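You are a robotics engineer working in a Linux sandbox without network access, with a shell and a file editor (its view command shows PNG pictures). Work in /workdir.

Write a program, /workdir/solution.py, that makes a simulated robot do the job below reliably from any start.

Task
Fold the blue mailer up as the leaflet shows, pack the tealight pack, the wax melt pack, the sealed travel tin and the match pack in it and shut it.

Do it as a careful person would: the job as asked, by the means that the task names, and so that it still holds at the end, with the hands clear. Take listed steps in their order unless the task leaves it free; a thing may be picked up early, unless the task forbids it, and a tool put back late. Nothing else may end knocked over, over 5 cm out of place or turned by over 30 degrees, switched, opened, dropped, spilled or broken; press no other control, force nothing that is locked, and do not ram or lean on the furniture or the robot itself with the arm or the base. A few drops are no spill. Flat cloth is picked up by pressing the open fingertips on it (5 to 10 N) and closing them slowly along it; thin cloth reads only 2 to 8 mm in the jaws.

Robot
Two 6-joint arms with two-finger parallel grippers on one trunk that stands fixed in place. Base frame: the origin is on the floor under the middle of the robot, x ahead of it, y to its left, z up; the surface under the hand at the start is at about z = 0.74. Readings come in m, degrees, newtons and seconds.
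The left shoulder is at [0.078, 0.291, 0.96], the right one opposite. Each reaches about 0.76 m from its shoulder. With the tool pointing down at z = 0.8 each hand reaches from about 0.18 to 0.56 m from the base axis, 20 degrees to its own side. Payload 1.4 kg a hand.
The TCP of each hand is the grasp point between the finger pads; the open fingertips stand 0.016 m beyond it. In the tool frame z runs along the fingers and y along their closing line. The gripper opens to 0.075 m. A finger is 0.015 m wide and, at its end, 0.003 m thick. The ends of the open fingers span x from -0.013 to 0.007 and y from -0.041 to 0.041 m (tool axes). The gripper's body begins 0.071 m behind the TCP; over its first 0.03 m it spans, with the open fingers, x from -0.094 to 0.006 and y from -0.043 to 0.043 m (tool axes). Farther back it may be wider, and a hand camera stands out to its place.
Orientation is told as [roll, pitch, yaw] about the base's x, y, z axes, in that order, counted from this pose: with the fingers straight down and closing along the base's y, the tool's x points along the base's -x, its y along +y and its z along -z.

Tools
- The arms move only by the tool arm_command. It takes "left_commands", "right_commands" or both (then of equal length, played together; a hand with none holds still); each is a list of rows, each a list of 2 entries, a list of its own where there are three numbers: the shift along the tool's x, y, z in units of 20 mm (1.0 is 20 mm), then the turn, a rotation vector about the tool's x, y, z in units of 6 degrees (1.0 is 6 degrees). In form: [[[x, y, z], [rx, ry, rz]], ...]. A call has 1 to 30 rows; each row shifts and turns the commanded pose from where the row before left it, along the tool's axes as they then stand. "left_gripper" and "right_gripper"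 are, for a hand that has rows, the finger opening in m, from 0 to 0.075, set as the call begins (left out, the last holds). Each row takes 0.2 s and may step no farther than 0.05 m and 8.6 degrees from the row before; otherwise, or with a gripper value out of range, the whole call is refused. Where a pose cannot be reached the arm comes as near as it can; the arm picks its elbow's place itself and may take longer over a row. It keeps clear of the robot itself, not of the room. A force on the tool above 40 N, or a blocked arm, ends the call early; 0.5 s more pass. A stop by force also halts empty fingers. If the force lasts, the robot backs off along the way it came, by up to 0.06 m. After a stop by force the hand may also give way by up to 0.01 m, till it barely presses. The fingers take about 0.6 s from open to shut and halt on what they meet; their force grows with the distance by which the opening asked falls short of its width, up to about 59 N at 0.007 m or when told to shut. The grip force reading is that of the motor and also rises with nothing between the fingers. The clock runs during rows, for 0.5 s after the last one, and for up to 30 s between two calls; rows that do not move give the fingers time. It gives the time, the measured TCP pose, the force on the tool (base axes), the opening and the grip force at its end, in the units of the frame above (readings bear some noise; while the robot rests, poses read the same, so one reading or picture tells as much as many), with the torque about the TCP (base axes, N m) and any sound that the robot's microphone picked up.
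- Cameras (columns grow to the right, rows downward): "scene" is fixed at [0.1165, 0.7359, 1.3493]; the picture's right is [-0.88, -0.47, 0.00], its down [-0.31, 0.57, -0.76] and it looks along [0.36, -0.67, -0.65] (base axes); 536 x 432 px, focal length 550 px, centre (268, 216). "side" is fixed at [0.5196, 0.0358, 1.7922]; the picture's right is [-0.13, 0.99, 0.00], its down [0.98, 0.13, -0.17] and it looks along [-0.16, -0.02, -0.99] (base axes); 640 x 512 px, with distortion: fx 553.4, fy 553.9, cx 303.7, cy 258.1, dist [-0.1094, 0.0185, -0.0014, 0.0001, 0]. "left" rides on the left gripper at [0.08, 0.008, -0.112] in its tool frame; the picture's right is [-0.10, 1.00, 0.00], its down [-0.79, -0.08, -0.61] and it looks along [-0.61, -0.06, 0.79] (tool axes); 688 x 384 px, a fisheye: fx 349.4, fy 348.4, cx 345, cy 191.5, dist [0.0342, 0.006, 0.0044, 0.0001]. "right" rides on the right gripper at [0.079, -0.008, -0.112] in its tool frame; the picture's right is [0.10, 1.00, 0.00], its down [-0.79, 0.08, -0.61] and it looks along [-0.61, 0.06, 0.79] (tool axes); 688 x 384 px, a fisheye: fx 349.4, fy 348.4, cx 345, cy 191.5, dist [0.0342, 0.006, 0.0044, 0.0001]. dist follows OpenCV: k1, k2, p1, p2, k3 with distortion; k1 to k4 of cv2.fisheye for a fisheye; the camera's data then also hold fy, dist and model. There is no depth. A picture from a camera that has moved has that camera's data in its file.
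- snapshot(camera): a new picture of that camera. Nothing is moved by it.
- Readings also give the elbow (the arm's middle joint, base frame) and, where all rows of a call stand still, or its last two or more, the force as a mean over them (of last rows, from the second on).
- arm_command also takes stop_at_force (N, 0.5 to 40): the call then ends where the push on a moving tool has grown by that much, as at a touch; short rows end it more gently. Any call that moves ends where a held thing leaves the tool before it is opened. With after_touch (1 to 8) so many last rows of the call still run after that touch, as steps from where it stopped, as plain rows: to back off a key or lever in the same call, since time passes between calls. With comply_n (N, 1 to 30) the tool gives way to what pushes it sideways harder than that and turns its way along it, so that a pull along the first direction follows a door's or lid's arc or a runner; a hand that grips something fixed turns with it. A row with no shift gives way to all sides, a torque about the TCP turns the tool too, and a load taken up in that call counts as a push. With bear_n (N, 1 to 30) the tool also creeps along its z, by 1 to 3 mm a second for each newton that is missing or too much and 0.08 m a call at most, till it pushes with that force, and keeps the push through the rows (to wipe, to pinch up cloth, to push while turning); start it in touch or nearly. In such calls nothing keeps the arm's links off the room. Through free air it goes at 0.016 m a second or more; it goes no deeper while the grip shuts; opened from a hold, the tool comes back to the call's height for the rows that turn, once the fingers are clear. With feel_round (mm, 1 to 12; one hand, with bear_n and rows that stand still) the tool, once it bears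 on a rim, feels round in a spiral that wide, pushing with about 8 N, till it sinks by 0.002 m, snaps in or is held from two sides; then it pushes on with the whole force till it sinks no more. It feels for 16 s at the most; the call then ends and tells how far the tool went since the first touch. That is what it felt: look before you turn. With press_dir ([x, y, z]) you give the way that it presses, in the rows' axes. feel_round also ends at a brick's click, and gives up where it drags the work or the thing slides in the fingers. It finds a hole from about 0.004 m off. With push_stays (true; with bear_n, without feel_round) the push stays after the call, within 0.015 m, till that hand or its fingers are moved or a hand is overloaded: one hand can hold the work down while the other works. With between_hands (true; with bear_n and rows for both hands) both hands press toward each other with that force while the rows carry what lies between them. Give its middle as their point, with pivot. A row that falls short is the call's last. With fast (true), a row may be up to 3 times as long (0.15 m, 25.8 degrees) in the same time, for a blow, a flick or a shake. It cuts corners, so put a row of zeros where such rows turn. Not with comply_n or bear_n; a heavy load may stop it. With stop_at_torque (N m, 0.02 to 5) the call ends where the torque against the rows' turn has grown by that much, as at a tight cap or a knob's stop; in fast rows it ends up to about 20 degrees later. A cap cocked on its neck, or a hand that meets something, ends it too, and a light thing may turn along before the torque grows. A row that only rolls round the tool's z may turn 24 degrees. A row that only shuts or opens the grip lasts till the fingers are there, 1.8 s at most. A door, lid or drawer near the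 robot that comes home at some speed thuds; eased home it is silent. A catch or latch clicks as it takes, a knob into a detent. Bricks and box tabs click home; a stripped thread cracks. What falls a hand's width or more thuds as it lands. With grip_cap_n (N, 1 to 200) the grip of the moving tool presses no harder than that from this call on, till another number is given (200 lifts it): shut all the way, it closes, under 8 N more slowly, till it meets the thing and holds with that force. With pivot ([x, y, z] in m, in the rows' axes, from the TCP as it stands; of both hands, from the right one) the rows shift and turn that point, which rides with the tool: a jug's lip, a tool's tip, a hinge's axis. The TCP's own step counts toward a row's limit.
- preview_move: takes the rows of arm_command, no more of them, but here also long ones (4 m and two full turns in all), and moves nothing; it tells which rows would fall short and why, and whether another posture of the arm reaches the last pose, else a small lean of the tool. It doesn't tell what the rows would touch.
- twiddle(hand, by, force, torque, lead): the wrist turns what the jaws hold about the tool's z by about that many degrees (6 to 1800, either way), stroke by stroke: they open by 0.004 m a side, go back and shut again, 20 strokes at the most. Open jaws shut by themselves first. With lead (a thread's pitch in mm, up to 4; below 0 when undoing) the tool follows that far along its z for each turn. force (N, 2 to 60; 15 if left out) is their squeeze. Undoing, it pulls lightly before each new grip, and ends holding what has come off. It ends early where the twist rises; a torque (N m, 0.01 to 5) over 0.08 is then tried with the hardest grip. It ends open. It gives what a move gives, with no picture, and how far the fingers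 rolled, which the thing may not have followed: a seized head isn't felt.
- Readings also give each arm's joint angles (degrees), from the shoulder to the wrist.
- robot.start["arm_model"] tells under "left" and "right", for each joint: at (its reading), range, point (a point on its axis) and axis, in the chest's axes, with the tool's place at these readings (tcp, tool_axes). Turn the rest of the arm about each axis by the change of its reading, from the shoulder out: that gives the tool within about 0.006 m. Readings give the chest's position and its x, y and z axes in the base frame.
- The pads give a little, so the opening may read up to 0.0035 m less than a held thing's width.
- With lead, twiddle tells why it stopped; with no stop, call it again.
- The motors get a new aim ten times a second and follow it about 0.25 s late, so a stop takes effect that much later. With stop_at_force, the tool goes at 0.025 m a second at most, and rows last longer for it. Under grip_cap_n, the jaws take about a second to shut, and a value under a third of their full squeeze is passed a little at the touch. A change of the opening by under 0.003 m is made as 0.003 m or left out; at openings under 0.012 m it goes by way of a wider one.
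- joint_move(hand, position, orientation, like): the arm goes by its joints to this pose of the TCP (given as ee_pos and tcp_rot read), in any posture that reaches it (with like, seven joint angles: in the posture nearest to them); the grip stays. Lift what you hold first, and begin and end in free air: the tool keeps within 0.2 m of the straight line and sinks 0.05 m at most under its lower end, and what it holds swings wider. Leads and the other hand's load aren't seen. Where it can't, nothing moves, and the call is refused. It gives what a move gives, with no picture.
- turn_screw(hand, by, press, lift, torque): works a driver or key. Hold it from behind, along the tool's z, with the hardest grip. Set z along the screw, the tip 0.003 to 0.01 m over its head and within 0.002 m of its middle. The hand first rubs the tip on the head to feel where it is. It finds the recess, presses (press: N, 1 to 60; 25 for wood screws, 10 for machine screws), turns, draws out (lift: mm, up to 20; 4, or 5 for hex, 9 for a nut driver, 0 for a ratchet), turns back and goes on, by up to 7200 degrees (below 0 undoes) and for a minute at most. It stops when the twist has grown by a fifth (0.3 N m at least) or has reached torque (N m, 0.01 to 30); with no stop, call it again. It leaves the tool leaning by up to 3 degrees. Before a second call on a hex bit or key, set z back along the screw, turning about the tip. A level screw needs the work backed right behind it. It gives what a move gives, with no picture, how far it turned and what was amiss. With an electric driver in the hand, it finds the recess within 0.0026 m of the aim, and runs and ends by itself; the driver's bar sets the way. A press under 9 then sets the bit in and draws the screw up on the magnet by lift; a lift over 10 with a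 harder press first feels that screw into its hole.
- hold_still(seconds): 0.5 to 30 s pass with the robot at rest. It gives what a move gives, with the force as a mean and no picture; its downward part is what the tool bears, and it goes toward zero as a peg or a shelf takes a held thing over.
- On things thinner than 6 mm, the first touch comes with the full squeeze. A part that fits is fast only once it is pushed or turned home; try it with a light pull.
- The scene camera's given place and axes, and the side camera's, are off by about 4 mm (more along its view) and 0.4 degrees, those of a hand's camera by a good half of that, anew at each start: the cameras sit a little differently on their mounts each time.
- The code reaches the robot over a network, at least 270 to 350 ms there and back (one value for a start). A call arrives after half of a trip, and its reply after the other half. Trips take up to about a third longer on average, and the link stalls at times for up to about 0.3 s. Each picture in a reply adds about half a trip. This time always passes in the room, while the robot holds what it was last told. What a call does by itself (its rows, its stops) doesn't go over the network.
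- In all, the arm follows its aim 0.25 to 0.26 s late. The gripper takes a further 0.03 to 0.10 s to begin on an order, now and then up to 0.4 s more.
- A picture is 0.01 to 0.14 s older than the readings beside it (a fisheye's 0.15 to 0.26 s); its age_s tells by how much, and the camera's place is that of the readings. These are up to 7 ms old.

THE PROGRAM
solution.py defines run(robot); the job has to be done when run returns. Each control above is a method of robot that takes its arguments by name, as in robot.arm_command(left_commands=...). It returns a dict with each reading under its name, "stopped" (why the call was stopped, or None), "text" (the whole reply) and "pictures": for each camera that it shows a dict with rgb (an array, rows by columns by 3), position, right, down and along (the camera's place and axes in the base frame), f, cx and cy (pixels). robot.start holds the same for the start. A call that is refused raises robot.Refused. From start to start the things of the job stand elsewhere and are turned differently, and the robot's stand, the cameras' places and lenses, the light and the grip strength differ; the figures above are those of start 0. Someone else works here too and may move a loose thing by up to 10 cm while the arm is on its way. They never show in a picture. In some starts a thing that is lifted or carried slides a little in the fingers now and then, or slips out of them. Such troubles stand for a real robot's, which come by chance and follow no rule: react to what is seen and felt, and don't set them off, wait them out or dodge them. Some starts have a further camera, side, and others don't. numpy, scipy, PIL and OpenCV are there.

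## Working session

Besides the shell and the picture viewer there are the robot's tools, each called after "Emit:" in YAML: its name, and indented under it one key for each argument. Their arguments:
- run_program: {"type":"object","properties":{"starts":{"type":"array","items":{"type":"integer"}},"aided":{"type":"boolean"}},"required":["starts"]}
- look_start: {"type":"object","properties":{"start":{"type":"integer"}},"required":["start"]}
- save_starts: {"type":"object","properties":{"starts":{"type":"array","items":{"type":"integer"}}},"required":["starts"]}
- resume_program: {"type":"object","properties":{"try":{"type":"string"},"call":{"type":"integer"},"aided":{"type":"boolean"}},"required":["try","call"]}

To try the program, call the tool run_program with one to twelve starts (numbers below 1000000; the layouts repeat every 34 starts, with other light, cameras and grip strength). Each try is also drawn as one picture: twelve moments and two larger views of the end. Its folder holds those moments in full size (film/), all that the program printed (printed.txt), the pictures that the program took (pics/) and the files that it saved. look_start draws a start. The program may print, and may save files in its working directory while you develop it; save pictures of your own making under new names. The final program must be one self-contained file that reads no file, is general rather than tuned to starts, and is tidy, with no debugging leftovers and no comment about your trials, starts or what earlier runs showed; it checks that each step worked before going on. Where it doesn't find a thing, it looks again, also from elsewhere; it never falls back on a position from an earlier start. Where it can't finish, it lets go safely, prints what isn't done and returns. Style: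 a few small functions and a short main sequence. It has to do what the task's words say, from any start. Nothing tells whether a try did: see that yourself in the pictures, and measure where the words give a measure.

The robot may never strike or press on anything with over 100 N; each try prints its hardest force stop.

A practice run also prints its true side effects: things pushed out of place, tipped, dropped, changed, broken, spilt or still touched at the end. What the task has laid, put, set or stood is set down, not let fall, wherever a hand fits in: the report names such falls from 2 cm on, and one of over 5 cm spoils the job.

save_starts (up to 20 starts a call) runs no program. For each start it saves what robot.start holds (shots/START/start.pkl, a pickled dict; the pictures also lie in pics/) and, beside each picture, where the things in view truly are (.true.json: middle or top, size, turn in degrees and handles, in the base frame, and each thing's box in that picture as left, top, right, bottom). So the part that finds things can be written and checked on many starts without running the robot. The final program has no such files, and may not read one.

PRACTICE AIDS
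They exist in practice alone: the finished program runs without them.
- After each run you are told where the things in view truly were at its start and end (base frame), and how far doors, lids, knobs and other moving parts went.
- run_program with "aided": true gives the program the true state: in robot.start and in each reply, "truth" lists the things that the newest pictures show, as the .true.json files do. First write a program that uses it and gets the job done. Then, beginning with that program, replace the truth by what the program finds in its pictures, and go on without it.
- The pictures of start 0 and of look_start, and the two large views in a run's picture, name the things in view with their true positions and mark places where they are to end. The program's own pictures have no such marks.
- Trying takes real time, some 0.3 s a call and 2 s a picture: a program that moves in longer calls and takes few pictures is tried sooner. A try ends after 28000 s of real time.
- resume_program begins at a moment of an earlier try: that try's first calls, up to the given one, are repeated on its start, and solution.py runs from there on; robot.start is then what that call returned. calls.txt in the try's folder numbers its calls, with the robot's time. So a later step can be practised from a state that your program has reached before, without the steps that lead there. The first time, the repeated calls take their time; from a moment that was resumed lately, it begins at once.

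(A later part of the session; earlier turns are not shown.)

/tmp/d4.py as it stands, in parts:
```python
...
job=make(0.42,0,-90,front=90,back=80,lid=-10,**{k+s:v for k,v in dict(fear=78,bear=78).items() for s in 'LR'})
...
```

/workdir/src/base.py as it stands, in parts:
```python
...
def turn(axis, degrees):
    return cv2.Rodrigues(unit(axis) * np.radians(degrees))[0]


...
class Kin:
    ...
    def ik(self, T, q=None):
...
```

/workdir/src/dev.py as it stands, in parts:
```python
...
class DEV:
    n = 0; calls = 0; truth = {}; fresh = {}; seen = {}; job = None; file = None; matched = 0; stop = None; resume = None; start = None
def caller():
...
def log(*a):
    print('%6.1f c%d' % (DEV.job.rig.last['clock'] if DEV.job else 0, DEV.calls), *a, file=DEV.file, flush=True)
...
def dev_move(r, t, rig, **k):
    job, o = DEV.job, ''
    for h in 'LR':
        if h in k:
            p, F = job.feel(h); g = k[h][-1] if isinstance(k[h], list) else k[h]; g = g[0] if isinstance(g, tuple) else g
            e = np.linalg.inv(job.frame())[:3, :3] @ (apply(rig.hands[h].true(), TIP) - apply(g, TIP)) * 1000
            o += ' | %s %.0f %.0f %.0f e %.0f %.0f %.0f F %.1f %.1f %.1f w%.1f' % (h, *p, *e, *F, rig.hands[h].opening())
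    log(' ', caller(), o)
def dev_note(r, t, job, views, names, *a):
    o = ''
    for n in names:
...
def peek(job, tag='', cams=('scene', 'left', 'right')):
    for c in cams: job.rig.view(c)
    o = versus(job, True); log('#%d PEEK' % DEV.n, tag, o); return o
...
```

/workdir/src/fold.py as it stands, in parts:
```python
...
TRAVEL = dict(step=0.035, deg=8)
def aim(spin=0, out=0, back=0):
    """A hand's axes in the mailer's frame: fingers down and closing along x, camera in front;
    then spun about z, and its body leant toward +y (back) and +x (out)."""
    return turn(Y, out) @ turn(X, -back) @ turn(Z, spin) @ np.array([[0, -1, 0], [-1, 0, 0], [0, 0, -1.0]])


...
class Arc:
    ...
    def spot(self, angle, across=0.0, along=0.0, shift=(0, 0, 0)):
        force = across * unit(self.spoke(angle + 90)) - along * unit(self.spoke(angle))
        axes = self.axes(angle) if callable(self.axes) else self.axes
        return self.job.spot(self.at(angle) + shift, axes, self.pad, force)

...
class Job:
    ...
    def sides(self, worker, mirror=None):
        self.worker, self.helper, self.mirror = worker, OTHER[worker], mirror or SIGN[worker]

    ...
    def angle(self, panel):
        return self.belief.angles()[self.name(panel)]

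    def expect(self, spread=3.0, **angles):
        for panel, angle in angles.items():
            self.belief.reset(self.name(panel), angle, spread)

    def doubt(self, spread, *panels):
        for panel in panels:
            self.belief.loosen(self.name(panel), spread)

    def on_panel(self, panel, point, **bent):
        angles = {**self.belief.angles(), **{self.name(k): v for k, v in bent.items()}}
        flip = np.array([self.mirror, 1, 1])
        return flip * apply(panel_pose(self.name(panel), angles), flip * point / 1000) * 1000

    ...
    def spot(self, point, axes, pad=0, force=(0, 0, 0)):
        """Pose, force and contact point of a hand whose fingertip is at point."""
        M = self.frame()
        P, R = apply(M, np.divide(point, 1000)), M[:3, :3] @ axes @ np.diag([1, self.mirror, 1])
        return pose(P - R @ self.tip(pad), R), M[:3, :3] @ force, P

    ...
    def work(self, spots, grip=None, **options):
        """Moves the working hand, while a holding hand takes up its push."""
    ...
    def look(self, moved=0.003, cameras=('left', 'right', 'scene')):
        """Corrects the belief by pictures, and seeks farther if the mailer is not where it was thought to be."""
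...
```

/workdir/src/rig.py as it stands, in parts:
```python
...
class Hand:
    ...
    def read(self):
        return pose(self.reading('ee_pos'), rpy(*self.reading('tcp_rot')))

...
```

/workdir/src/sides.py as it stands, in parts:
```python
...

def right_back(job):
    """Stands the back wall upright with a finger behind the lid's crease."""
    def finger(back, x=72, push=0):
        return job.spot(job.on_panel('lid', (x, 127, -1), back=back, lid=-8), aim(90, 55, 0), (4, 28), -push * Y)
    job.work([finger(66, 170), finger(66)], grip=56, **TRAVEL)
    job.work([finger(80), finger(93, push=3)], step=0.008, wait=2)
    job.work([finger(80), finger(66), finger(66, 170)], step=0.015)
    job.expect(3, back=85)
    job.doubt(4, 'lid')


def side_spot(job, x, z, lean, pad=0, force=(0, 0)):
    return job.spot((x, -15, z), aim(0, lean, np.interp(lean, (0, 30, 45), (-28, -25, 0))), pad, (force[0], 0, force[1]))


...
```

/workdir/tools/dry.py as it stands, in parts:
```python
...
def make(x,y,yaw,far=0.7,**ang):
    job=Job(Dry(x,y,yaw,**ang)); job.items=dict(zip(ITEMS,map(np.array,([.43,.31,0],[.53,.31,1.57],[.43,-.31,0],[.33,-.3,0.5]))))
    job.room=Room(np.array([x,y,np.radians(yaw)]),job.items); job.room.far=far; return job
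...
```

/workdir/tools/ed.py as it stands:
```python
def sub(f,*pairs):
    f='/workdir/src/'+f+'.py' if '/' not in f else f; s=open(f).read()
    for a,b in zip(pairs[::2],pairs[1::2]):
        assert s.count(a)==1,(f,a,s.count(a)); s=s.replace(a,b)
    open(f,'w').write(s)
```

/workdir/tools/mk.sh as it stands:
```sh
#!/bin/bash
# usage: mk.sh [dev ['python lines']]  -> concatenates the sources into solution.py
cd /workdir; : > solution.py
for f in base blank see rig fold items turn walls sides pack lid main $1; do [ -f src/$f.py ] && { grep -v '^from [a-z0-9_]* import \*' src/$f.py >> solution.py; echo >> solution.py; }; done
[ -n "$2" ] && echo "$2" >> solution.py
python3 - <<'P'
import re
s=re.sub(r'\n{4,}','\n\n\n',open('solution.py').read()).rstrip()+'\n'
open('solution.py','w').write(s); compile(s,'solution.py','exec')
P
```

```bash
cd /workdir; cat src/pack.py src/lid.py; cat tools/dry.py; cat /tmp/d2.py /tmp/d4.py; cat tools/model.py
```

```text
from sides import *

BERTHS = {'tealight pack': (31, -19, 4), 'wax melt pack': (33, 31, -15), TIN: (44, -18, 4), 'match pack': (42, 33, -15)}


def in_mailer(job, name):
    """Whether the hand's camera shows the item's colour on the mailer's floor."""
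    pic = job.rig.view(NAME[SIDE[name]])[1](job.belief.x)
    floor = np.array([(x, y, 15) for x in range(-76, 77, 4) for y in range(-52, 57, 4)]) / 1000
    return sample(item_mask(pic['rgb'], name), project(pic, apply(job.belief.place(), floor))[None]).sum() > 20


def gate(job, height):
    return job.spot((175, -35, height), aim(90, 0, -8))


def lower_into_mailer(job, name):
    """Lowers the held item near the middle, then takes it to its berth with the hand leant away from the wall."""
    x, y, lean = BERTHS[name]
    for _ in range(3):
        job.work([job.spot((x - 14, y * 0.4, 85), aim(90, 0, -8))])
        job.look(0.006, (NAME[job.worker], 'scene'))
        job.work([job.spot((x - 14, y * 0.4, 34), aim(90, 0, min(lean, 0)))], step=0.012)
        if job.feel(job.worker)[0][2] < 46:
            floor = 6 + ITEMS[name][1] / 2 * np.sin(np.radians(abs(lean)))
            job.work([job.spot((x, y, floor + 22), aim(90, 0, lean))], step=0.008)
            set_down(job, name, job.spot((x, y, floor), aim(90, 0, lean))[0])
            job.work([job.spot((x, y * 0.7, 45), aim(90, 0, lean)), job.spot((x, y * 0.4, 85), aim(90, 0, -8))], step=0.012)
            return
        x -= 8
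    raise Failed('the %s catches on a wall' % name)


def pack_item(job, name):
    if pick(job, name, upright=True) is None:
        if grasp_of(job, name, job.items[name], True) is None:
            put_aside(job, name, work_space(job))
        return False
    job.work([raised(job.rig.hands[job.worker].true(), 30), gate(job, 35), gate(job, 85)], step=0.025, deg=7)
    if holds(job, name):
        lower_into_mailer(job, name)
    job.rig.send({}, grip={job.worker: 75}, wait=2, grip_cap_n=200)
    done = in_mailer(job, name)
    job.work([gate(job, 85)], **TRAVEL)
    if not done:
        seek_items(job, [name])
    return done


def pack_items(job):
    for name in ITEMS:
        job.sides(SIDE[name])
        for _ in range(4):
            if name not in job.packed:
                job.help([PARK[job.helper]], **TRAVEL)
                if pack_item(job, name):
                    job.packed.add(name)
        if name not in job.packed:
            raise Failed('the %s does not get into the mailer' % name)
    job.park()
    job.look(0.008)
from pack import *

SIDE_ON = 70


def clamp_lid(job):
    """The helping hand takes the lid and its flat wing from the side."""
    axes = aim(-90, -SIDE_ON, 0)
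    job.help([job.spot(job.on_panel('lid', (-67, 150, 1)) - 85 * axes[:, 2], axes)], grip=50, **TRAVEL)
    job.look(0.008)
    job.help([job.spot(job.on_panel('lid', (-67, 150, 1)), axes)])
    job.expect(lid=0)
    job.holding, job.braced = job.spot(job.on_panel('lid', (-67, 150, 1)), axes), True
    job.help([job.holding], grip=0, wait=3)
    job.bear(7)


def swing(job, arc, force, end, stride=20):
    """Sweeps a flap of the lid round with the front finger."""
    job.work([arc.spot(-38, shift=(60, -10, 5))], grip=62, **TRAVEL)
    job.look()
    job.work([arc.spot(-38), arc.spot(-20)])
    job.sweep(arc, -15, end, force, stride=stride)


def release(job, arc, start, rest):
    job.work([arc.spot(start)], grip=62, wait=1)
    job.work([arc.spot(a) for a in np.linspace(start, rest - 12, 4)[1:]] + [arc.spot(rest - 12, shift=-70 * arc.axes[:, 2])], step=0.015)
    job.expect(10, **{arc.crease: rest})
    job.look()


def fold_tuck(job):
    arc = Arc(job, 'tuck', (35, 270, -1), aim(90, 58, 0), pad=(6, 31))
    swing(job, arc, 5, 110, 15)
    release(job, arc, 100, 62)


def fold_wing(job):
    """Sweeps a wing round and squeezes it onto the lid."""
    arc = Arc(job, 'wing', (118, 164, -2), aim(90, SIDE_ON, 0), pad=31)
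    swing(job, arc, 3.5, 130)
    job.work([job.spot(arc.at(132) * (1, 0, 1) + (0, 57, 0), arc.axes)], grip=0, wait=3)
    release(job, arc, 135, 90)


def take_tuck(job):
    """The working hand takes the tuck flap, and the hand that held the lid becomes the worker."""
    clamp, job.holding = job.holding[0], None
    job.sides(job.helper)
    axes = turn(X, job.angle('tuck')) @ aim(-90, -40, 0)
    point = job.on_panel('tuck', (15, 250, 1))
    job.help([job.spot(point - 70 * axes[:, 2] - side * X, axes) for side in (100, 0)], grip=36, **TRAVEL)
    job.help([job.spot(point, axes)], step=0.015)
    job.help([job.spot(point, axes)], grip=0, wait=3)
    job.work([clamp], grip=62, wait=2)
    job.work([clamp @ pose(-0.085 * Z)])
    job.holding = job.spot(point, axes)
    job.bear(7)


def fold_flaps(job):
    job.sides('R')
    clamp_lid(job)
    fold_tuck(job)
    fold_wing(job)
    take_tuck(job)
    fold_wing(job)
    T, job.holding, job.braced = job.holding[0], None, False
    job.help([T], step=0.012)
    job.help([T], grip=36, wait=2)
    job.help([T @ pose(-0.07 * Z), job.spot((-200, -40, 170), aim(-60, -30, 0))], deg=8)


def shut_lid(job):
    """Brings the lid down with its tuck flap wedged between the open jaws, then presses it home."""
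    axes, opening = aim(90, 35, 0), 45

    def wedge(lid, tuck, back=0, down=0, above=0):
        front = job.on_panel('tuck', (0, 268, -1), lid=lid, tuck=tuck)
        return job.spot(front + above * Z, turn(X, max(0, lid + tuck / 2 - 90)) @ axes, (4, opening / 2), (0, back, -down))

    def top(lid, down=0, above=0):
        return job.spot(job.on_panel('lid', (0, 195, -1), lid=lid) + above * Z, axes, (4, -32), -down * Z)
    job.work([job.spot((150, 30, 210), aim(90, 45, 0)), wedge(job.angle('lid'), job.angle('tuck'), above=28)], grip=opening, **TRAVEL)
    job.look()
    lid, tuck = job.angle('lid'), job.angle('tuck')
    job.work([wedge(lid, tuck, above=10), wedge(lid, tuck, 0, 1), wedge(lid + 5, 85, 0, 4), wedge(15, 108, 1.5, 5)], step=0.008)
    for stage in ((30, 110, 1, 4.5), (45, 110, 0, 3.5), (56, 110, 0, 3), (64, 110, 0, 3), (71, 108, 0, 3)):
        job.work([wedge(*stage)], step=0.006)
    job.work([top(72, 3)], grip=64, step=0.008)
    job.work([top(80, 3), top(90, 4), top(90, 12)], step=0.008, wait=10)
    job.work([top(90), top(80), top(60), top(60, 0, 80)], step=0.008)
    job.expect(12, lid=88, tuck=90, wingL=90, wingR=90)
    job.park()
    job.look(0.008, ('left', 'right', *job.rig.fixed))
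    if job.angle('lid') < 84:
        raise Failed('the lid does not stay shut')
"""Dry run of the steps with ideal arms: prints clearances per move.  usage: from dry import *; job=make(x,y,yaw,**angles); step(job)"""
import sys; sys.path.insert(0,'/workdir/tools')
from model import *
import inspect, fold, items, pack
from lid import *
SHOW=[]
def commanded(h,sp):
    T=sp[0]; K=KIN[h]; q,m=K.ik(T); tau=K.jac(q)[1].T@sum(np.r_[F,np.cross(P-T[:3,3],F)] for F,P in zip(sp[1::2],sp[2::2])); s=tau/SPRING
    return K.fk(q+(1+FLEX)*s/max(1,np.degrees(abs(s).max())/13))[0], np.degrees(abs(s).max())
def bodygap(P):
    v=np.vstack([v for n,v in P if n not in('upper','fore')]); a,b=v[:,0]-.16,v[:,2]-.875
    return round(1000*np.where((a>0)|(b>0),np.hypot(np.maximum(a,0),np.maximum(b,0)),np.maximum(a,b)).min())
def stand(x,y,a): return ('stand',apply(lying([x,y,np.radians(a)]),np.array([[h*.5+d,w,h*.866] for h in (0,.3) for w in (-.207,.207) for d in (0,.01)])))
STANDS=[stand(.591,.103,12),stand(.591,-.103,-12),stand(.6,-.055,-10),stand(.6,.055,10)]
class DryHand:
    def __init__(s,h,T): s.h=h; s.kin=KIN[h]; s.sp=(T,np.zeros(3),T[:3,3]); s.w=75; s.name=NAME[h]; s.item=0
    def true(s): return s.sp[0]
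    def push(s): return s.sp[1]
    def opening(s): return max(s.w,s.item)
    reaches=Hand.reaches
class Dry:
    def __init__(s,x,y,yaw,**ang):
        s.belief=Belief(); s.belief.reset('place',[x,y,np.radians(yaw)],0.001); s.on=True; s.quiet=False; s.worst={}; s.n=0; s.draw=set(); s.views=((0,35),(90,5),(0,89)); s.clicks=0; s.fixed=[]
        for k,v in ang.items(): s.belief.reset(k,v,1)
        s.hands={h:DryHand(h,PARK[h]) for h in 'LR'}
    def mailer(s): return mailer_parts(s.belief.place(),s.belief.angles())
    def move(s,grip=None,**o):
        paths={h:o[h] if isinstance(o[h],list) else [o[h]] for h in 'LR' if h in o}
        paths={h:[a if isinstance(a,tuple) else (a,np.zeros(3),a[:3,3]) for a in p] for h,p in paths.items()}
        for h,w in (grip or {}).items(): s.hands[h].w=w
        s.n+=1; worst={}
        fr=[f for f in inspect.stack()[1:] if f.function not in('work','help','hold','let_go','sweep','pinch','bear','heel','go')][0]
        if fr.function=='latch_side': s.clicks+=0.6
        def note(k,v,tag=''):
            if k not in worst or v<worst[k][0]: worst[k]=(v,tag)
        for i in range(max([len(p) for p in paths.values()]+[0])):
            A={h:s.hands[h].sp for h in 'LR'}; B={h:paths[h][min(i,len(paths[h])-1)] if h in paths else A[h] for h in 'LR'}
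            g=[apart(A[h][0],B[h][0]) for h in 'LR']; k=int(max(1,*[np.ceil(max(d/0.03,a/20)) for d,a in g]))
            for j in range(k):
                t=(j+1)/k
                for h in 'LR': s.hands[h].sp=(blend(A[h][0],B[h][0],t),A[h][1]*(1-t)+B[h][1]*t,A[h][2]*(1-t)+B[h][2]*t,*B[h][3:])
                if not s.on: continue
                G=s.mailer(); P={};C={}
                for h in 'LR':
                    H=s.hands[h]; w=H.opening()/1000; P[h],q,m=arm_parts(h,H.sp[0],w); C[h]=P[h]
                    if np.abs(H.sp[1]).max()>0:
                        c,sprung=commanded(h,H.sp); C[h],q,m2=arm_parts(h,c,w); m=min(m,m2); note(h+' spring',-round(sprung))
                    if h in paths:
                        note(h+' ik',round(m),'@%d'%i); note(h+' body',bodygap(C[h])); note(h+' low',*lowest(P[h]))
                        for d,a,b in clearance(P[h],STANDS,0.03)[:1]: note(h+' stand',d,a+'@%d'%i)
                    for d,a,b in ([] if s.quiet else clearance(P[h],G,0.012)):
                        if h in paths: note(h+' '+b+(':f' if a[:2] in('f+','f-') else ':'+a),d,'@%d'%i)
                for nm,Q in (('LR',P),('cmdLR',C)):
                    for d,a,b in clearance(Q["L"],Q["R"],0.05)[:1]: note(nm,d,a+'/'+b+'@%d'%i)
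        lim={'ik':15,'body':30,'low':28,'spring':-9}
        o=' '.join('%s=%s%s'%(k,v,t and '('+t+')') for k,(v,t) in sorted(worst.items()) if v<lim.get(k[2:],99))
        if s.quiet:
            for k,(v,t) in worst.items():
                k=k.split()[-1]
                if k in('ik','body','cmdLR','stand') and v<s.worst.get((fr.function,k),(99,))[0]: s.worst[fr.function,k]=(v,fr.lineno)
        elif s.on: print('%2d %s:%d'%(s.n,fr.function,fr.lineno),o)
        if s.n in s.draw: s.show()
        if -s.n in s.draw: s.show(True)
    def report(s,lim=dict(ik=8,body=12,cmdLR=22,stand=12)):
        return ' '.join('%s:%d.%s=%d'%(f,l,k,v) for (f,k),(v,l) in s.worst.items() if v<lim[k])
    def send(s,paths,grip=None,**o):
        for h,w in (grip or {}).items(): s.hands[h].w=w
    def view(s,c): return None
    def show(s,cmd=False):
        G=[(s.mailer(),(230,150,70))]+[(arm_parts(h,commanded(h,s.hands[h].sp)[0] if cmd else s.hands[h].sp[0],s.hands[h].opening()/1000)[0],c) for h,c in (('L',(90,200,90)),('R',(90,90,230)))]
        SHOW.extend(render(G,v,s.belief.place()[:3,3]+[0,0,0.1],1100) for v in s.views)
def _look(job,*a,**k):
    if job.angle('lid')==7: job.expect(lid=9)
Job.look=_look
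items.note_items=lambda job,views,names,*a:list(names)
def _holds(job,name): job.rig.hands[SIDE[name]].item=ITEMS[name][1]; return True
def _in(job,name): job.rig.hands[SIDE[name]].item=0; return True
items.holds=pack.holds=_holds; pack.in_mailer=_in
def make(x,y,yaw,far=0.7,**ang):
    job=Job(Dry(x,y,yaw,**ang)); job.items=dict(zip(ITEMS,map(np.array,([.43,.31,0],[.53,.31,1.57],[.43,-.31,0],[.33,-.3,0.5]))))
    job.room=Room(np.array([x,y,np.radians(yaw)]),job.items); job.room.far=far; return job
def out(cols=3,sc=0.8):
    if SHOW: mont(SHOW,cols,'/workdir/view/a.png',sc)
import sys; sys.path.insert(0,'/workdir/tools')
from dry import *
for x,y,yaw in eval(sys.argv[1]):
    job=make(x,y,yaw,front=82,back=82,lid=-10); job.rig.quiet=True
    for step in (fold_ears,fold_sides,pack_items,fold_flaps,shut_lid): step(job)
    print(x,y,yaw,job.rig.report(),flush=True)
import sys; sys.path.insert(0,'/workdir/tools')
from dry import *
job=make(0.42,0,-90,front=90,back=80,lid=-10,**{k+s:v for k,v in dict(fear=78,bear=78).items() for s in 'LR'})
job.rig.on=False; hand_over(job,'R'); job.rig.on=True; job.rig.draw={job.rig.n+2}; right_back(job); job.work([side_spot(job, 265, 50, 45)], grip=0); out()
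import sys; sys.path.insert(0,'/workdir/tools'); sys.path.insert(0,'/workdir/src')
from kins import *
from blank import *
from scipy.spatial import ConvexHull, cKDTree
def boxv(x,y,z): return np.array([[a,b,c] for a in x for b in y for c in z],float)
def cyl(a,b,r,n=10):
    a,b=np.array(a,float),np.array(b,float); d=unit(b-a); u=unit(np.cross(d,[.3,.5,.8])); v=np.cross(d,u)
    return np.array([p+r*(np.cos(t)*u+np.sin(t)*v) for p in (a,b) for t in np.arange(n)*2*np.pi/n])
SECT=[(16,-6,2.5),(-10,-31,7.5),(-30,-50,15),(-50,-70,26),(-58,-78,29),(-72,-80,29)]
def hand_parts(w,h='L'):
    w=w*1000; P=[]
    for s in (-1,1):
        for (z0,x0,t0),(z1,x1,t1) in zip(SECT,SECT[1:]):
            P.append(('f%+d'%s,np.vstack([boxv((x0,7),(s*w/2,s*(w/2+t0)),(z0,)),boxv((x1,7),(s*w/2,s*(w/2+t1)),(z1,))])))
    P.append(('rail',boxv((-94,7),(-45,45),(-100,-71))))
    P.append(('motor',cyl((-44,0,-100),(-44,0,-170),30)))
    y=8 if h=='L' else -8
    P.append(('rod',cyl((-15,0,-128),(85,y,-121),5,6)))
    P.append(('cam',boxv((-12,12),(-12,12),(-12,12))@turn([0,1,0],37).T+[87,y,-121]))
    return [(n,v/1000) for n,v in P]
def arm_parts(h,T,w,q0=None):
    K=KIN[h]; q,m=K.ik(T,q0); F,pts,ax=K.fk(q)
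    P=[(n,apply(T,v)) for n,v in hand_parts(w,h)]
    wc=apply(T,[-0.044,0,-0.166])
    P.append(('j6',cyl(wc-0.03*unit(pts[4]-wc),pts[4]+0.04*unit(pts[4]-wc),0.033)))
    P.append(('j5',cyl(pts[3]-0.038*ax[3],pts[3]+0.038*ax[3],0.035)))
    P.append(('j56',cyl(pts[3],pts[4],0.033)))
    P.append(('fore',cyl(pts[2],pts[3],0.038)))
    P.append(('upper',cyl(pts[1],pts[2],0.042)))
    return P,q,m
def mailer_parts(M,ang):
    Ps=panel_poses(ang); out=[]
    for n,(_,_,_,o) in PANELS.items():
        v=np.array([[x/1000,y/1000,z] for x,y in o for z in (0,CARD)])
        out.append((n,apply(M@Ps[n],v)))
    return out
def gjk(A,B):
    # distance between convex hulls (Gilbert's algorithm with small QP)
    from scipy.optimize import nnls
    S=[A[0]-B[0]]; v=S[0]
    for _ in range(30):
        p=A[np.argmin(A@v)]-B[np.argmax(B@v)]
        if v@v-v@p<1e-9+1e-3*(v@v): break
        S.append(p); W=np.array(S)
        l,_=nnls(np.vstack([W.T*100,np.ones(len(W))*10]),[0,0,0,10]); l/=l.sum()
        v=l@W; S=[s for s,k in zip(S,l) if k>1e-9]
        if v@v<1e-10: return 0.0
    return float(np.linalg.norm(v))
def clearance(P,Q,limit=0.04,skip=()):
    out={}
    for n,a in P:
        lo,hi=a.min(0),a.max(0)
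        for m,b in Q:
            if (n,m) in skip: continue
            if np.linalg.norm(np.maximum(0,np.maximum(lo-b.max(0),b.min(0)-hi)))>limit: continue
            d=gjk(a,b)
            if d<limit: out[n,m]=min(out.get((n,m),1),d)
    return sorted((round(d*1000),k[0],k[1]) for k,d in out.items())
def lowest(P): 
    return sorted((round((v[:,2].min()-0.74)*1000),n) for n,v in P if not n.startswith('f') )[0]
def render(groups,view,centre,scale=1400,size=(520,440)):
    az,el=np.radians(view); d=np.array([np.cos(el)*np.cos(az),np.cos(el)*np.sin(az),-np.sin(el)])
    r=np.array([np.sin(az),-np.cos(az),0]); dn=np.cross(d,r); B=np.array([r,dn,d])
    W,H=size; img=np.full((H,W,3),235,np.uint8); zb=np.full((H,W),9.,np.float32)
    for parts,col in groups:
        for n,v in parts:
            try: hull=ConvexHull(v)
            except Exception: continue
            c=(v-centre)@B.T; uv=c[:,:2]*scale+[W/2,H/2]
            for tri,eq in zip(hull.simplices,hull.equations):
                nn=B@eq[:3]
                if nn[2]>-1e-3: continue
                t=uv[tri]; x0,y0=np.maximum(np.floor(t.min(0)).astype(int),0); x1,y1=np.minimum(np.ceil(t.max(0)).astype(int)+1,[W,H])
                if x1<=x0 or y1<=y0: continue
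                m=np.zeros((y1-y0,x1-x0),np.uint8); cv2.fillConvexPoly(m,np.round((t-[x0,y0])*16).astype(np.int32),1,shift=4)
                X,Y=np.meshgrid(np.arange(x0,x1),np.arange(y0,y1))
                z=c[tri[0],2]-(nn[0]*(X-t[0,0])+nn[1]*(Y-t[0,1]))/scale/nn[2]
                z=np.clip(z,c[tri,2].min(),c[tri,2].max())
                k=(m>0)&(z<zb[y0:y1,x0:x1]); zb[y0:y1,x0:x1][k]=z[k]
                img[y0:y1,x0:x1][k]=np.array(col)*(0.55+0.45*abs(nn@unit([.4,.5,.75])))
    e=(np.abs(cv2.Laplacian(np.minimum(zb,1),cv2.CV_32F))>0.004); img[e]=img[e]//2
    return img
def check(M,ang,L=None,R=None,wl=0,wr=0,show=None,views=((0,35),(90,5),(0,89)),quiet=False):
    G=[(mailer_parts(M,ang),(230,150,70))]; A={}; s=''
    for h,T,w,col in (('L',L,wl,(90,200,90)),('R',R,wr,(90,90,230))):
        if T is None: continue
        P,q,m=arm_parts(h,T,w); A[h]=P; G.append((P,col))
        s+=f" {h}: m{m:.0f} low{lowest(P)} {[c for c in clearance(P,G[0][0],0.012)][:6]}"
    if len(A)==2: s+=f" LR {clearance(A['L'],A['R'])[:3]}"
    if not quiet: print(s.replace("'",""))
    ims=[render(G,v,M[:3,3]+[0,0,0.07]) for v in views] if show is not None else None
    if show is not None: show+=ims
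    return s
TIP=np.array([0.001,0,0.016])
def at(M,p,R,s=0,w=0):
    return pose(apply(M,np.array(p)/1000.)-R@(TIP+[0,s*w/2,0]),R)
from mont import mont
```

```bash
cd /workdir; for s in 3 7 24; do echo "== $s"; awk '/===== fold_ears/{f=1} f' runs/054_start$s/log.txt | grep -E "LOOK|PEEK|=====|FAIL|!!|felt (bear|fear) 145" | cut -c1-220; done; awk '/===== fold_sides/{f=1} f' runs/054_start3/log.txt | cut -c1-170
```

```text
== 3
 241.7 c146 ===== fold_ears
 247.5 c151 #57 LOOK hand_over/pinch n283 ag0.95 at 424 -2 269 err -7 6 0 front=89(84) back=80(?) lid=-7(?) tuck=3(?) 0.4s
 269.1 c159     felt bear 145>161.5 T2.7
 273.6 c163 #60 LOOK fold_ears/fold_ear n507 ag0.96 at 430 -3 268 err -4 6 -1 front=86(90) bearL=79(76) 0.4s
 286.8 c167     felt fear 145>149.4 T0.5
 289.6 c171 #63 LOOK fold_ears/fold_ear n446 ag0.97 at 430 -4 268 err -4 5 0 back=79(74) fearL=71(77) 0.5s
 300.0 c179 #66 LOOK hand_over/pinch n426 ag0.96 at 430 -5 268 err -5 4 -0 front=86(85) back=79(?) fearL=72(77) 0.5s
 321.1 c187     felt bear 145>156.0 T1.9
 325.4 c191 #69 LOOK fold_ears/fold_ear n441 ag0.97 at 431 -4 269 err -6 5 1 front=90(90) fearL=72(77) bearR=72(74) 0.5s
 338.3 c195     felt fear 145>146.7 T0.4
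 341.1 c199 #72 LOOK fold_ears/fold_ear n405 ag0.97 at 431 -4 269 err -7 4 0 fearL=73(77) fearR=72(78) 0.4s
 341.1 c199 ===== fold_sides
 378.3 c216 !! fold_sides/latch_side stopped in row 18 (left hand): the arm was blocked; the commanded pose is now the measured one stops so far: 1
 382.8 c216 FAILED stopped in row 18 (left hand): the arm was blocked; the commanded pose is now the measured one
 382.8 c219 #75 PEEK failed at 431 -4 269 err -11 5 1 front=90(88) back=85(83) lid=-7(?) tuck=2(?) fearL=73(77) bearL=75(75) topR=0(129) innerR=0(53) fearR=72(101) bearR=71(94)
== 7
 235.7 c142 ===== fold_ears
 241.3 c147 #59 LOOK hand_over/pinch n404 ag0.96 at 421 -2 270 err -8 7 0 front=89(83) 0.4s
 262.6 c155     felt bear 145>151.9 T1.4
 266.8 c159 #62 LOOK fold_ears/fold_ear n525 ag0.96 at 423 -3 270 err -6 6 0 front=86(90) back=76(?) bearL=80(75) 0.4s
 280.1 c163     felt fear 145>146.3 T0.7
 282.9 c167 #65 LOOK fold_ears/fold_ear n488 ag0.96 at 423 -3 270 err -6 6 1 fearL=78(78) bearL=80(75) 0.4s
 293.5 c175 #68 LOOK hand_over/pinch n435 ag0.97 at 423 -4 270 err -7 5 -0 front=86(83) bearL=80(75) 0.5s
 315.5 c183     felt bear 145>157.1 T2.1
 319.8 c187 #71 LOOK fold_ears/fold_ear n421 ag0.97 at 426 -1 271 err -7 6 1 front=90(91) bearL=80(75) bearR=69(73) 0.4s
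 333.3 c191     felt fear 145>154.9 T0.5
 336.1 c195 #74 LOOK fold_ears/fold_ear n428 ag0.98 at 427 -1 271 err -6 6 -0 bearL=80(75) fearR=79(83) 0.4s
 336.1 c195 ===== fold_sides
 362.5 c206 !! fold_sides/roll_side stopped in row 2 (right hand): the held thing left the tool; the commanded pose is now the measured one
 364.5 c207 !! fold_sides/roll_side stopped in row 4 (right hand): the held thing left the tool; the commanded pose is now the measured one
 366.8 c208 !! fold_sides/roll_side stopped in row 4 (right hand): the held thing left the tool; the commanded pose is now the measured one
 368.8 c209 !! fold_sides/roll_side stopped in row 3 (right hand): the held thing left the tool; the commanded pose is now the measured one
 382.3 c216 !! fold_sides/latch_side stopped in row 18 (left hand): the arm was blocked; the commanded pose is now the measured one stops so far: 1
 386.9 c216 FAILED stopped in row 18 (left hand): the arm was blocked; the commanded pose is now the measured one
 386.9 c219 #77 PEEK failed at 427 -1 271 err -9 2 -0 front=90(90) back=85(?) lid=-6(?) fearL=79(78) bearL=80(75) outerR=0(90) topR=0(61) innerR=0(119) fearR=79(90) bearR=69(90)
== 24
 261.6 c148 ===== fold_ears
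 267.6 c153 #56 LOOK hand_over/pinch n491 ag0.98 at 423 -0 270 err -6 -0 -0 lid=-13(?) 0.5s
 289.9 c161     felt bear 145>158.1 T2.0
 294.2 c165 #59 LOOK fold_ears/fold_ear n347 ag0.95 at 426 -0 270 err -6 -1 -0 front=87(89) bearR=76(76) 0.4s
 307.8 c169     felt fear 145>147.3 T0.7
 310.7 c173 #62 LOOK fold_ears/fold_ear n300 ag0.96 at 428 1 270 err -5 -1 -1 back=82(76) fearR=86(80) 0.4s
 321.6 c181 #65 LOOK hand_over/pinch n485 ag0.95 at 428 1 270 err -5 -1 -1 front=87(84) back=82(?) fearR=85(80) bearR=72(76) 0.5s
 343.8 c189     felt bear 145>149.7 T1.3
 348.0 c193 #68 LOOK fold_ears/fold_ear n387 ag0.97 at 430 1 271 err -5 -0 -0 front=91(90) bearL=76(74) fearR=85(80) bearR=71(76) 0.4s
 361.5 c197     felt fear 145>147.9 T0.7
 364.4 c201 #71 LOOK fold_ears/fold_ear n392 ag0.98 at 431 0 270 err -5 0 0 fearL=88(80) fearR=85(80) bearR=71(76) 0.4s
 364.4 c201 ===== fold_sides
 391.2 c212 !! fold_sides/roll_side stopped in row 2 (left hand): the held thing left the tool; the commanded pose is now the measured one
 405.6 c219 !! fold_sides/latch_side stopped in row 17 (right hand): the force on the tool passed its limit at 46 N (the readings are from after the stop); the commanded pose is now the measured one stops so far: 1, the 
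 409.9 c219 FAILED stopped in row 17 (right hand): the force on the tool passed its limit at 46 N (the readings are from after the stop); the commanded pose is now the measured one
 409.9 c222 #74 PEEK failed at 431 0 270 err -5 2 0 front=91(90) back=85(82) lid=-13(?) outerL=0(90) topL=0(59) innerL=0(120) fearL=88(90) bearL=75(90) fearR=85(80) bearR=71(76)
 341.1 c199 ===== fold_sides
 344.7 c200   fold_sides/right_back  | L -49 -59 26 e 0 -1 1 F -0.1 0.7 -10.5 w2.1 | R 105 24 71 e 0 -2 2 F -0.0 1.0 -1.5 w0.0
 346.9 c201   fold_sides/right_back  | L -49 -59 26 e 0 -1 1 F -0.1 1.0 -13.1 w2.1 | R 109 9 40 e 4 -6 -4 F -0.2 0.6 -2.3 w0.0
 349.2 c202   fold_sides/right_back  | L -49 -59 26 e 0 -1 1 F -0.0 0.7 -10.5 w2.1 | R 137 26 100 e 2 -0 -3 F 0.1 -0.6 1.4 w0.0
 352.5 c203   fold_sides/roll_side  | L -49 -59 26 e 0 -1 1 F -0.0 0.7 -10.5 w2.1 | R 266 -13 52 e 1 2 2 F -0.9 0.2 -0.9 w0.0
 354.7 c204   roll_side/heel  | L -61 -61 53 e -3 -3 -3 F 0.5 -0.6 0.7 w2.1
 356.7 c205   fold_sides/roll_side  | R 189 -15 7 e 4 -0 -3 F -0.5 0.3 -0.1 w0.0
 359.5 c206   roll_side/bear  | L -51 -62 25 e -2 -4 0 F 0.2 1.3 -17.0 w2.1
 361.6 c207   fold_sides/roll_side  | L -51 -62 25 e -1 -4 0 F 1.2 1.4 -19.5 w2.2 | R 165 -12 68 e 0 3 -1 F -1.2 -0.3 1.6 w0.0
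 364.4 c208   fold_sides/roll_side  | L -52 -62 25 e -2 -4 0 F 0.8 1.5 -19.4 w2.2 | R 86 -15 63 e 6 -0 -3 F -1.8 0.4 -2.5 w46.2
 367.0 c209   fold_sides/roll_side  | L -51 -62 25 e -1 -4 0 F 0.3 1.5 -20.2 w2.1 | R 79 -17 29 e 4 -2 -1 F 0.3 0.3 -3.0 w46.1
 368.2 c210   fold_sides/roll_side  | L -51 -61 25 e -2 -3 0 F 0.3 1.5 -19.1 w2.1 | R 84 -18 25 e 5 -3 1 F -0.5 1.1 -3.5 w32.2
 369.8 c211   fold_sides/roll_side  | L -53 -61 25 e -3 -3 0 F 0.4 1.7 -21.4 w2.1 | R 82 -17 15 e 2 -2 1 F -0.0 1.0 -5.5 w32.2
 371.6 c212   fold_sides/latch_side  | L -51 -58 26 e -1 -0 1 F 0.2 0.9 -16.5 w2.1 | R 87 -15 18 e -1 0 6 F -0.4 2.0 -4.1 w2.2
 372.9 c213   fold_sides/latch_side  | L -51 -58 25 e -1 -0 0 F 0.2 0.9 -16.4 w2.1 | R 86 -12 19 e -4 3 3 F 0.3 0.4 -0.9 w6.2
 376.3 c214   fold_sides/latch_side  | L -51 -65 20 e -1 -6 -5 F -1.3 1.7 -32.3 w2.1 | R 82 -14 4 e -8 1 -8 F 2.5 -2.5 -11.1 w6.2
 378.3 c215   fold_sides/latch_side  | L -50 -59 26 e -0 -1 1 F 0.3 0.9 -16.5 w2.1 | R 83 -12 12 e -7 3 -4 F 1.9 -2.3 4.4 w6.4
 378.3 c216 !! fold_sides/latch_side stopped in row 18 (left hand): the arm was blocked; the commanded pose is now the measured one stops so far: 1
 382.8 c216 FAILED stopped in row 18 (left hand): the arm was blocked; the commanded pose is now the measured one
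 382.8 c219 #75 PEEK failed at 431 -4 269 err -11 5 1 front=90(88) back=85(83) lid=-7(?) tuck=2(?) fearL=73(77) bearL=75(75) topR=0(129) innerR=0(53) fearR=72(101) bearR=
```

```bash
cd /workdir; cat tools/ed.py; cat > /tmp/e.py <<'E'
import sys; sys.path.insert(0,'/workdir/tools')
from ed import sub
s=open('/workdir/src/sides.py').read()
a=s.index('def right_back'); b=s.index('def side_spot')
s=s[:a]+'''def right_back(job):
    """Stands the back wall upright, with the open jaws astride the wing's root."""
    def finger(back, x=98, push=0.0):
        return job.spot(job.on_panel('wing', (x, 140, -1), back=back), aim(90, 60, 0), (0, -28), -push * Y)
    job.work([finger(68, 175), finger(68)], grip=56, **TRAVEL)
    job.work([finger(80), finger(92, push=1.5)], step=0.008, wait=4)
    job.work([finger(80), finger(72), finger(72, 175)], step=0.015)
    job.expect(4, back=86)
    job.doubt(4, 'lid')
    job.look()


'''+s[b:]
open('/workdir/src/sides.py','w').write(s)
sub('dev',"    log(' ', caller(), o)\n","    log(' ', caller(), o)\n    if caller().split('/')[-1] in DEV.peeks: peek(job, cams=DEV.cams)\n")
sub('dev',"resume = None; start = None","resume = None; start = None; peeks = (); cams = ('scene',)")
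E
python3 /tmp/e.py; python3 /tmp/d4.py
```

```text
def sub(f,*pairs):
    f='/workdir/src/'+f+'.py' if '/' not in f else f; s=open(f).read()
    for a,b in zip(pairs[::2],pairs[1::2]):
        assert s.count(a)==1,(f,a,s.count(a)); s=s.replace(a,b)
    open(f,'w').write(s)
 6 right_back:51 L fearL:f=11(@0) L front:f=0(@0) R bearR:f=10(@1) R wingR:f=0(@1)
 7 right_back:52 L fearL:f=11(@0) L front:f=0(@0) R lid:f=12(@0) R wingR:f=0(@0)
 8 right_back:53 L fearL:f=11(@0) L front:f=0(@0) R lid:f=12(@0) R wingR:f=0(@0)
 9 <module>:4 L fearL:f=11(@0) L front:f=0(@0)
```

```bash
cd /workdir; cat > /tmp/e.py <<'E'
import sys; sys.path.insert(0,'/workdir/tools')
from ed import sub
sub('sides',"""        return job.spot(job.on_panel('wing', (x, 140, -1), back=back), aim(90, 60, 0), (0, -28), -push * Y)
    job.work([finger(68, 175), finger(68)], grip=56, **TRAVEL)
    job.work([finger(80), finger(92, push=1.5)], step=0.008, wait=4)
    job.work([finger(80), finger(72), finger(72, 175)], step=0.015)""",
"""        axes = turn(X, max(back, 80) + job.angle('lid') - 93) @ aim(90, 62, 0)
        return job.spot(job.on_panel('wing', (x, 140, -1), back=back), axes, (0, -28), -push * Y)
    job.work([finger(64, 175), finger(64)], grip=56, **TRAVEL)
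    job.work([finger(80), finger(92, push=1.5)], step=0.008, wait=4)
    job.work([finger(80), finger(72), finger(72, 175)], step=0.015)""")
E
python3 /tmp/e.py; python3 /tmp/d4.py; sed -i 's/back=80,lid=-10/back=72,lid=-13/' /tmp/d4.py;  python3 /tmp/d4.py
```

```text
 6 right_back:52 L fearL:f=11(@0) L front:f=0(@0) R ik=-3(@0) R stand=20(j6@0)
 7 right_back:53 L fearL:f=11(@0) L front:f=0(@0) R wingR:f=0(@1)
 8 right_back:54 L fearL:f=11(@0) L front:f=0(@0) R ik=0(@2) R wingR:f=1(@0)
 9 <module>:4 L fearL:f=11(@0) L front:f=0(@0) R ik=12(@0)
 6 right_back:52 L fearL:f=11(@0) L front:f=0(@0) R ik=-11(@0) R stand=14(j6@0) R wingR:f=6(@1)
 7 right_back:53 L fearL:f=11(@0) L front:f=0(@0) R wingR:f=0(@0)
 8 right_back:54 L fearL:f=11(@0) L front:f=0(@0) R ik=-6(@2) R stand=25(j6@2) R wingR:f=0(@0)
 9 <module>:4 L fearL:f=11(@0) L front:f=0(@0) R ik=8(@0)
```

```bash
cd /workdir; cat > /tmp/d5.py <<'E'
import sys; sys.path.insert(0,'/workdir/tools')
from dry import *
for bx in (0.40,0.43):
  job=make(bx,0,-90,front=90,back=80,lid=-10)
  for lean in (50,56,62):
    for spin in (75,90,105):
      o=[]
      for tilt in (0,-10,-20):
        m=[KIN['R'].ik(job.spot(job.on_panel('wing',(x,140,-1),back=b),turn(X,tilt)@aim(spin,lean,0),(0,-28))[0])[1] for x,b in ((150,66),(98,66),(98,92))]
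        o.append(np.round(m))
      print(bx,lean,spin,*o)
E
python3 /tmp/d5.py
```

```text
0.4 50 75 [38. 40. 40.] [29. 37. 38.] [11. 19. 27.]
0.4 50 90 [37. 40. 40.] [32. 37. 37.] [14. 22. 29.]
0.4 50 105 [21. 32. 33.] [20. 31. 33.] [16. 25. 31.]
0.4 56 75 [32. 33. 34.] [30. 32. 32.] [12. 23. 30.]
0.4 56 90 [32. 33. 34.] [32. 32. 32.] [15. 26. 30.]
0.4 56 105 [18. 31. 32.] [18. 30. 32.] [17. 29. 30.]
0.4 62 75 [26. 27. 27.] [26. 26. 26.] [13. 24. 24.]
0.4 62 90 [26. 27. 27.] [26. 26. 26.] [16. 24. 24.]
0.4 62 105 [15. 27. 27.] [15. 26. 26.] [15. 24. 24.]
0.43 50 75 [38. 39. 40.] [22. 30. 37.] [-3.  5. 19.]
0.43 50 90 [36. 39. 40.] [25. 34. 37.] [ 4. 12. 22.]
0.43 50 105 [20. 30. 32.] [20. 30. 31.] [ 8. 16. 24.]
0.43 56 75 [32. 33. 33.] [23. 32. 32.] [ 1. 12. 23.]
0.43 56 90 [32. 33. 33.] [26. 32. 32.] [ 6. 17. 26.]
0.43 56 105 [18. 30. 31.] [17. 29. 31.] [10. 21. 29.]
0.43 62 75 [26. 27. 27.] [24. 26. 26.] [ 3. 18. 24.]
0.43 62 90 [26. 27. 27.] [26. 26. 26.] [ 7. 22. 24.]
0.43 62 105 [15. 27. 27.] [15. 26. 26.] [11. 24. 24.]
```

```bash
cd /workdir; cat > /tmp/e.py <<'E'
s=open('/workdir/src/sides.py').read()
a=s.index('def right_back'); b=s.index('def side_spot')
s=s[:a]+'''def right_back(job):
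    """Stands the back wall upright, with the open jaws astride the wing's root."""
    def jaws(x, y, push=0.0):
        return job.spot((x, y, 80), turn(X, -10) @ aim(92, 56, 0), (0, -37.5), -push * Y)
    astride = job.on_panel('wing', (98, 165, 0))[1] + 35
    job.work([jaws(150, astride), jaws(98, astride)], grip=75, **TRAVEL)
    job.work([jaws(98, 78), jaws(98, job.on_panel('wing', (98, 140, -1), back=92)[1], 1.5)], step=0.008, wait=4)
    job.work([jaws(98, 85), jaws(160, 85)], step=0.015)
    job.expect(4, back=86)
    job.doubt(4, 'lid')
    job.look()


'''+s[b:]
open('/workdir/src/sides.py','w').write(s)
E
python3 /tmp/e.py; python3 /tmp/d4.py; tools/mk.sh dev 'DEV.stop="fold_sides"; DEV.resume="054"; DEV.peeks=("right_back","roll_side","heel","latch_side")'
```

```text
 6 right_back:52 L fearL:f=11(@0) L front:f=0(@0)
 7 right_back:53 L fearL:f=11(@0) L front:f=0(@0) R wingR:f=0(@0)
 8 right_back:54 L fearL:f=11(@0) L front:f=0(@0) R wingR:f=0(@0)
 9 <module>:4 L fearL:f=11(@0) L front:f=0(@0)
```

Emit:
resume_program:
  try: "054_start3"
  call: 199
  aided: true

```text
start 3: the program ran to its end; ended at 411 s after 49 calls; force stops 0; side effects: sampler box front is still touched; picture: runs/055_start3/film.png
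truly, at the start (base frame, m): blue mailer middle [0.454, -0.006, 0.741], turned -91.0 degrees; tealight pack middle [0.342, 0.173, 0.749], turned 23.0 degrees; blue mailer inside top [0.458, -0.006, 0.743], turned -91.0 degrees; wax melt pack middle [0.633, 0.259, 0.749], turned -49.0 degrees; sealed travel tin middle [0.413, -0.314, 0.75], turned -1.0 degrees; match pack middle [0.582, -0.28, 0.748], turned 88.0 degrees; blue mailer left front ear middle [0.369, 0.111, 0.741], turned to -0.0 degrees (shut 90.0, open 0.0); blue mailer front wall middle [0.367, -0.005, 0.741], turned to 0.0 degrees (shut 90.0, open 0.0); blue mailer left outer wall middle [0.456, 0.117, 0.741], turned to -0.0 degrees (shut 90.0, open 0.0); blue mailer left wall top middle [0.457, 0.149, 0.741], turned to 0.0 degrees (shut 90.0, open 0.0); blue mailer left inner wall middle [0.457, 0.181, 0.741], turned to 0.0 degrees (shut 90.0, open 0.0); blue mailer left back ear middle [0.543, 0.109, 0.741], turned to 0.0 degrees (shut 90.0, open 0.0); blue mailer right front ear middle [0.366, -0.121, 0.741], turned to -0.0 degrees (shut 90.0, open 0.0); blue votive cup middle [0.44, -0.56, 0.766], turned -90.0 degrees; blue mailer back wall middle [0.543, -0.007, 0.741], turned to -0.0 degrees (shut 90.0, open 0.0); blue mailer right outer wall middle [0.453, -0.128, 0.741], turned to -0.0 degrees (shut 90.0, open 0.0)
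truly, at the end (base frame, m): blue mailer middle [0.438, -0.01, 0.742], turned -92.0 degrees; tealight pack middle [0.487, 0.301, 0.749], turned -29.0 degrees; blue mailer inside top [0.442, -0.01, 0.743], turned -92.0 degrees; wax melt pack middle [0.633, 0.259, 0.749], turned -49.0 degrees; sealed travel tin middle [0.413, -0.314, 0.75], turned -1.0 degrees; match pack middle [0.582, -0.28, 0.748], turned 88.0 degrees; blue mailer left front ear middle [0.408, 0.087, 0.77], turned to 77.0 degrees (shut 90.0, open 0.0); blue mailer front wall middle [0.378, -0.007, 0.77], turned to 89.1 degrees (shut 90.0, open 0.0); blue mailer right inner wall middle [0.432, -0.151, 0.777], turned to 26.4 degrees (shut 90.0, open 0.0); blue mailer right lid wing middle [0.507, -0.116, 0.857], turned to 1.4 degrees (shut 90.0, open 0.0); blue mailer left outer wall middle [0.443, 0.112, 0.742], turned to 0.8 degrees (shut 90.0, open 0.0); blue mailer right front ear middle [0.4, -0.104, 0.77], turned to 77.8 degrees (shut 90.0, open 0.0); blue mailer left back ear middle [0.479, 0.085, 0.772], turned to 75.3 degrees (shut 90.0, open 0.0); blue mailer right back ear middle [0.471, -0.108, 0.772], turned to 74.5 degrees (shut 90.0, open 0.0); blue mailer left wall top middle [0.445, 0.145, 0.742], turned to 1.3 degrees (shut 90.0, open 0.0); blue mailer right wall top middle [0.431, -0.161, 0.747], turned to 84.2 degrees (shut 90.0, open 0.0)
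truly, parts that move: blue mailer left front ear turns from 90 (shut) to 0 (open) degrees: -0 at the start, -20.9 to 150.1 on the way, 77 at the end; blue mailer front wall turns from 90 (shut) to 0 (open) degrees: 0 at the start, 0 to 144.1 on the way, 89.1 at the end; blue mailer left outer wall turns from 90 (shut) to 0 (open) degrees: -0 at the start, -0 to 5.1 on the way, 0.8 at the end; blue mailer left wall top turns from 90 (shut) to 0 (open) degrees: 0 at the start, 0 to 2.3 on the way, 1.3 at the end; blue mailer left inner wall turns from 90 (shut) to 0 (open) degrees: 0 at the start, 0 to 1.8 on the way, 1.8 at the end; blue mailer left back ear turns from 90 (shut) to 0 (open) degrees: 0 at the start, -34.7 to 146.8 on the way, 75.3 at the end; blue mailer right front ear turns from 90 (shut) to 0 (open) degrees: -0 at the start, -20.9 to 150.7 on the way, 77.8 at the end; blue mailer back wall turns from 90 (shut) to 0 (open) degrees: -0 at the start, -0 to 148.6 on the way, 83.2 at the end
resumed before fold_sides clock 341.1 342.4 ee off 0.0004
FAILED in fold_sides at 409.2 a side wall does not click home
at 431 -3 269 err -7 7 1 front=90(89) back=90(?) lid=-5(?) tuck=2(?) fearL=73(77) bearL=75(75) topR=0(84) innerR=0(26) fearR=72(78) bearR=69(74)
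```

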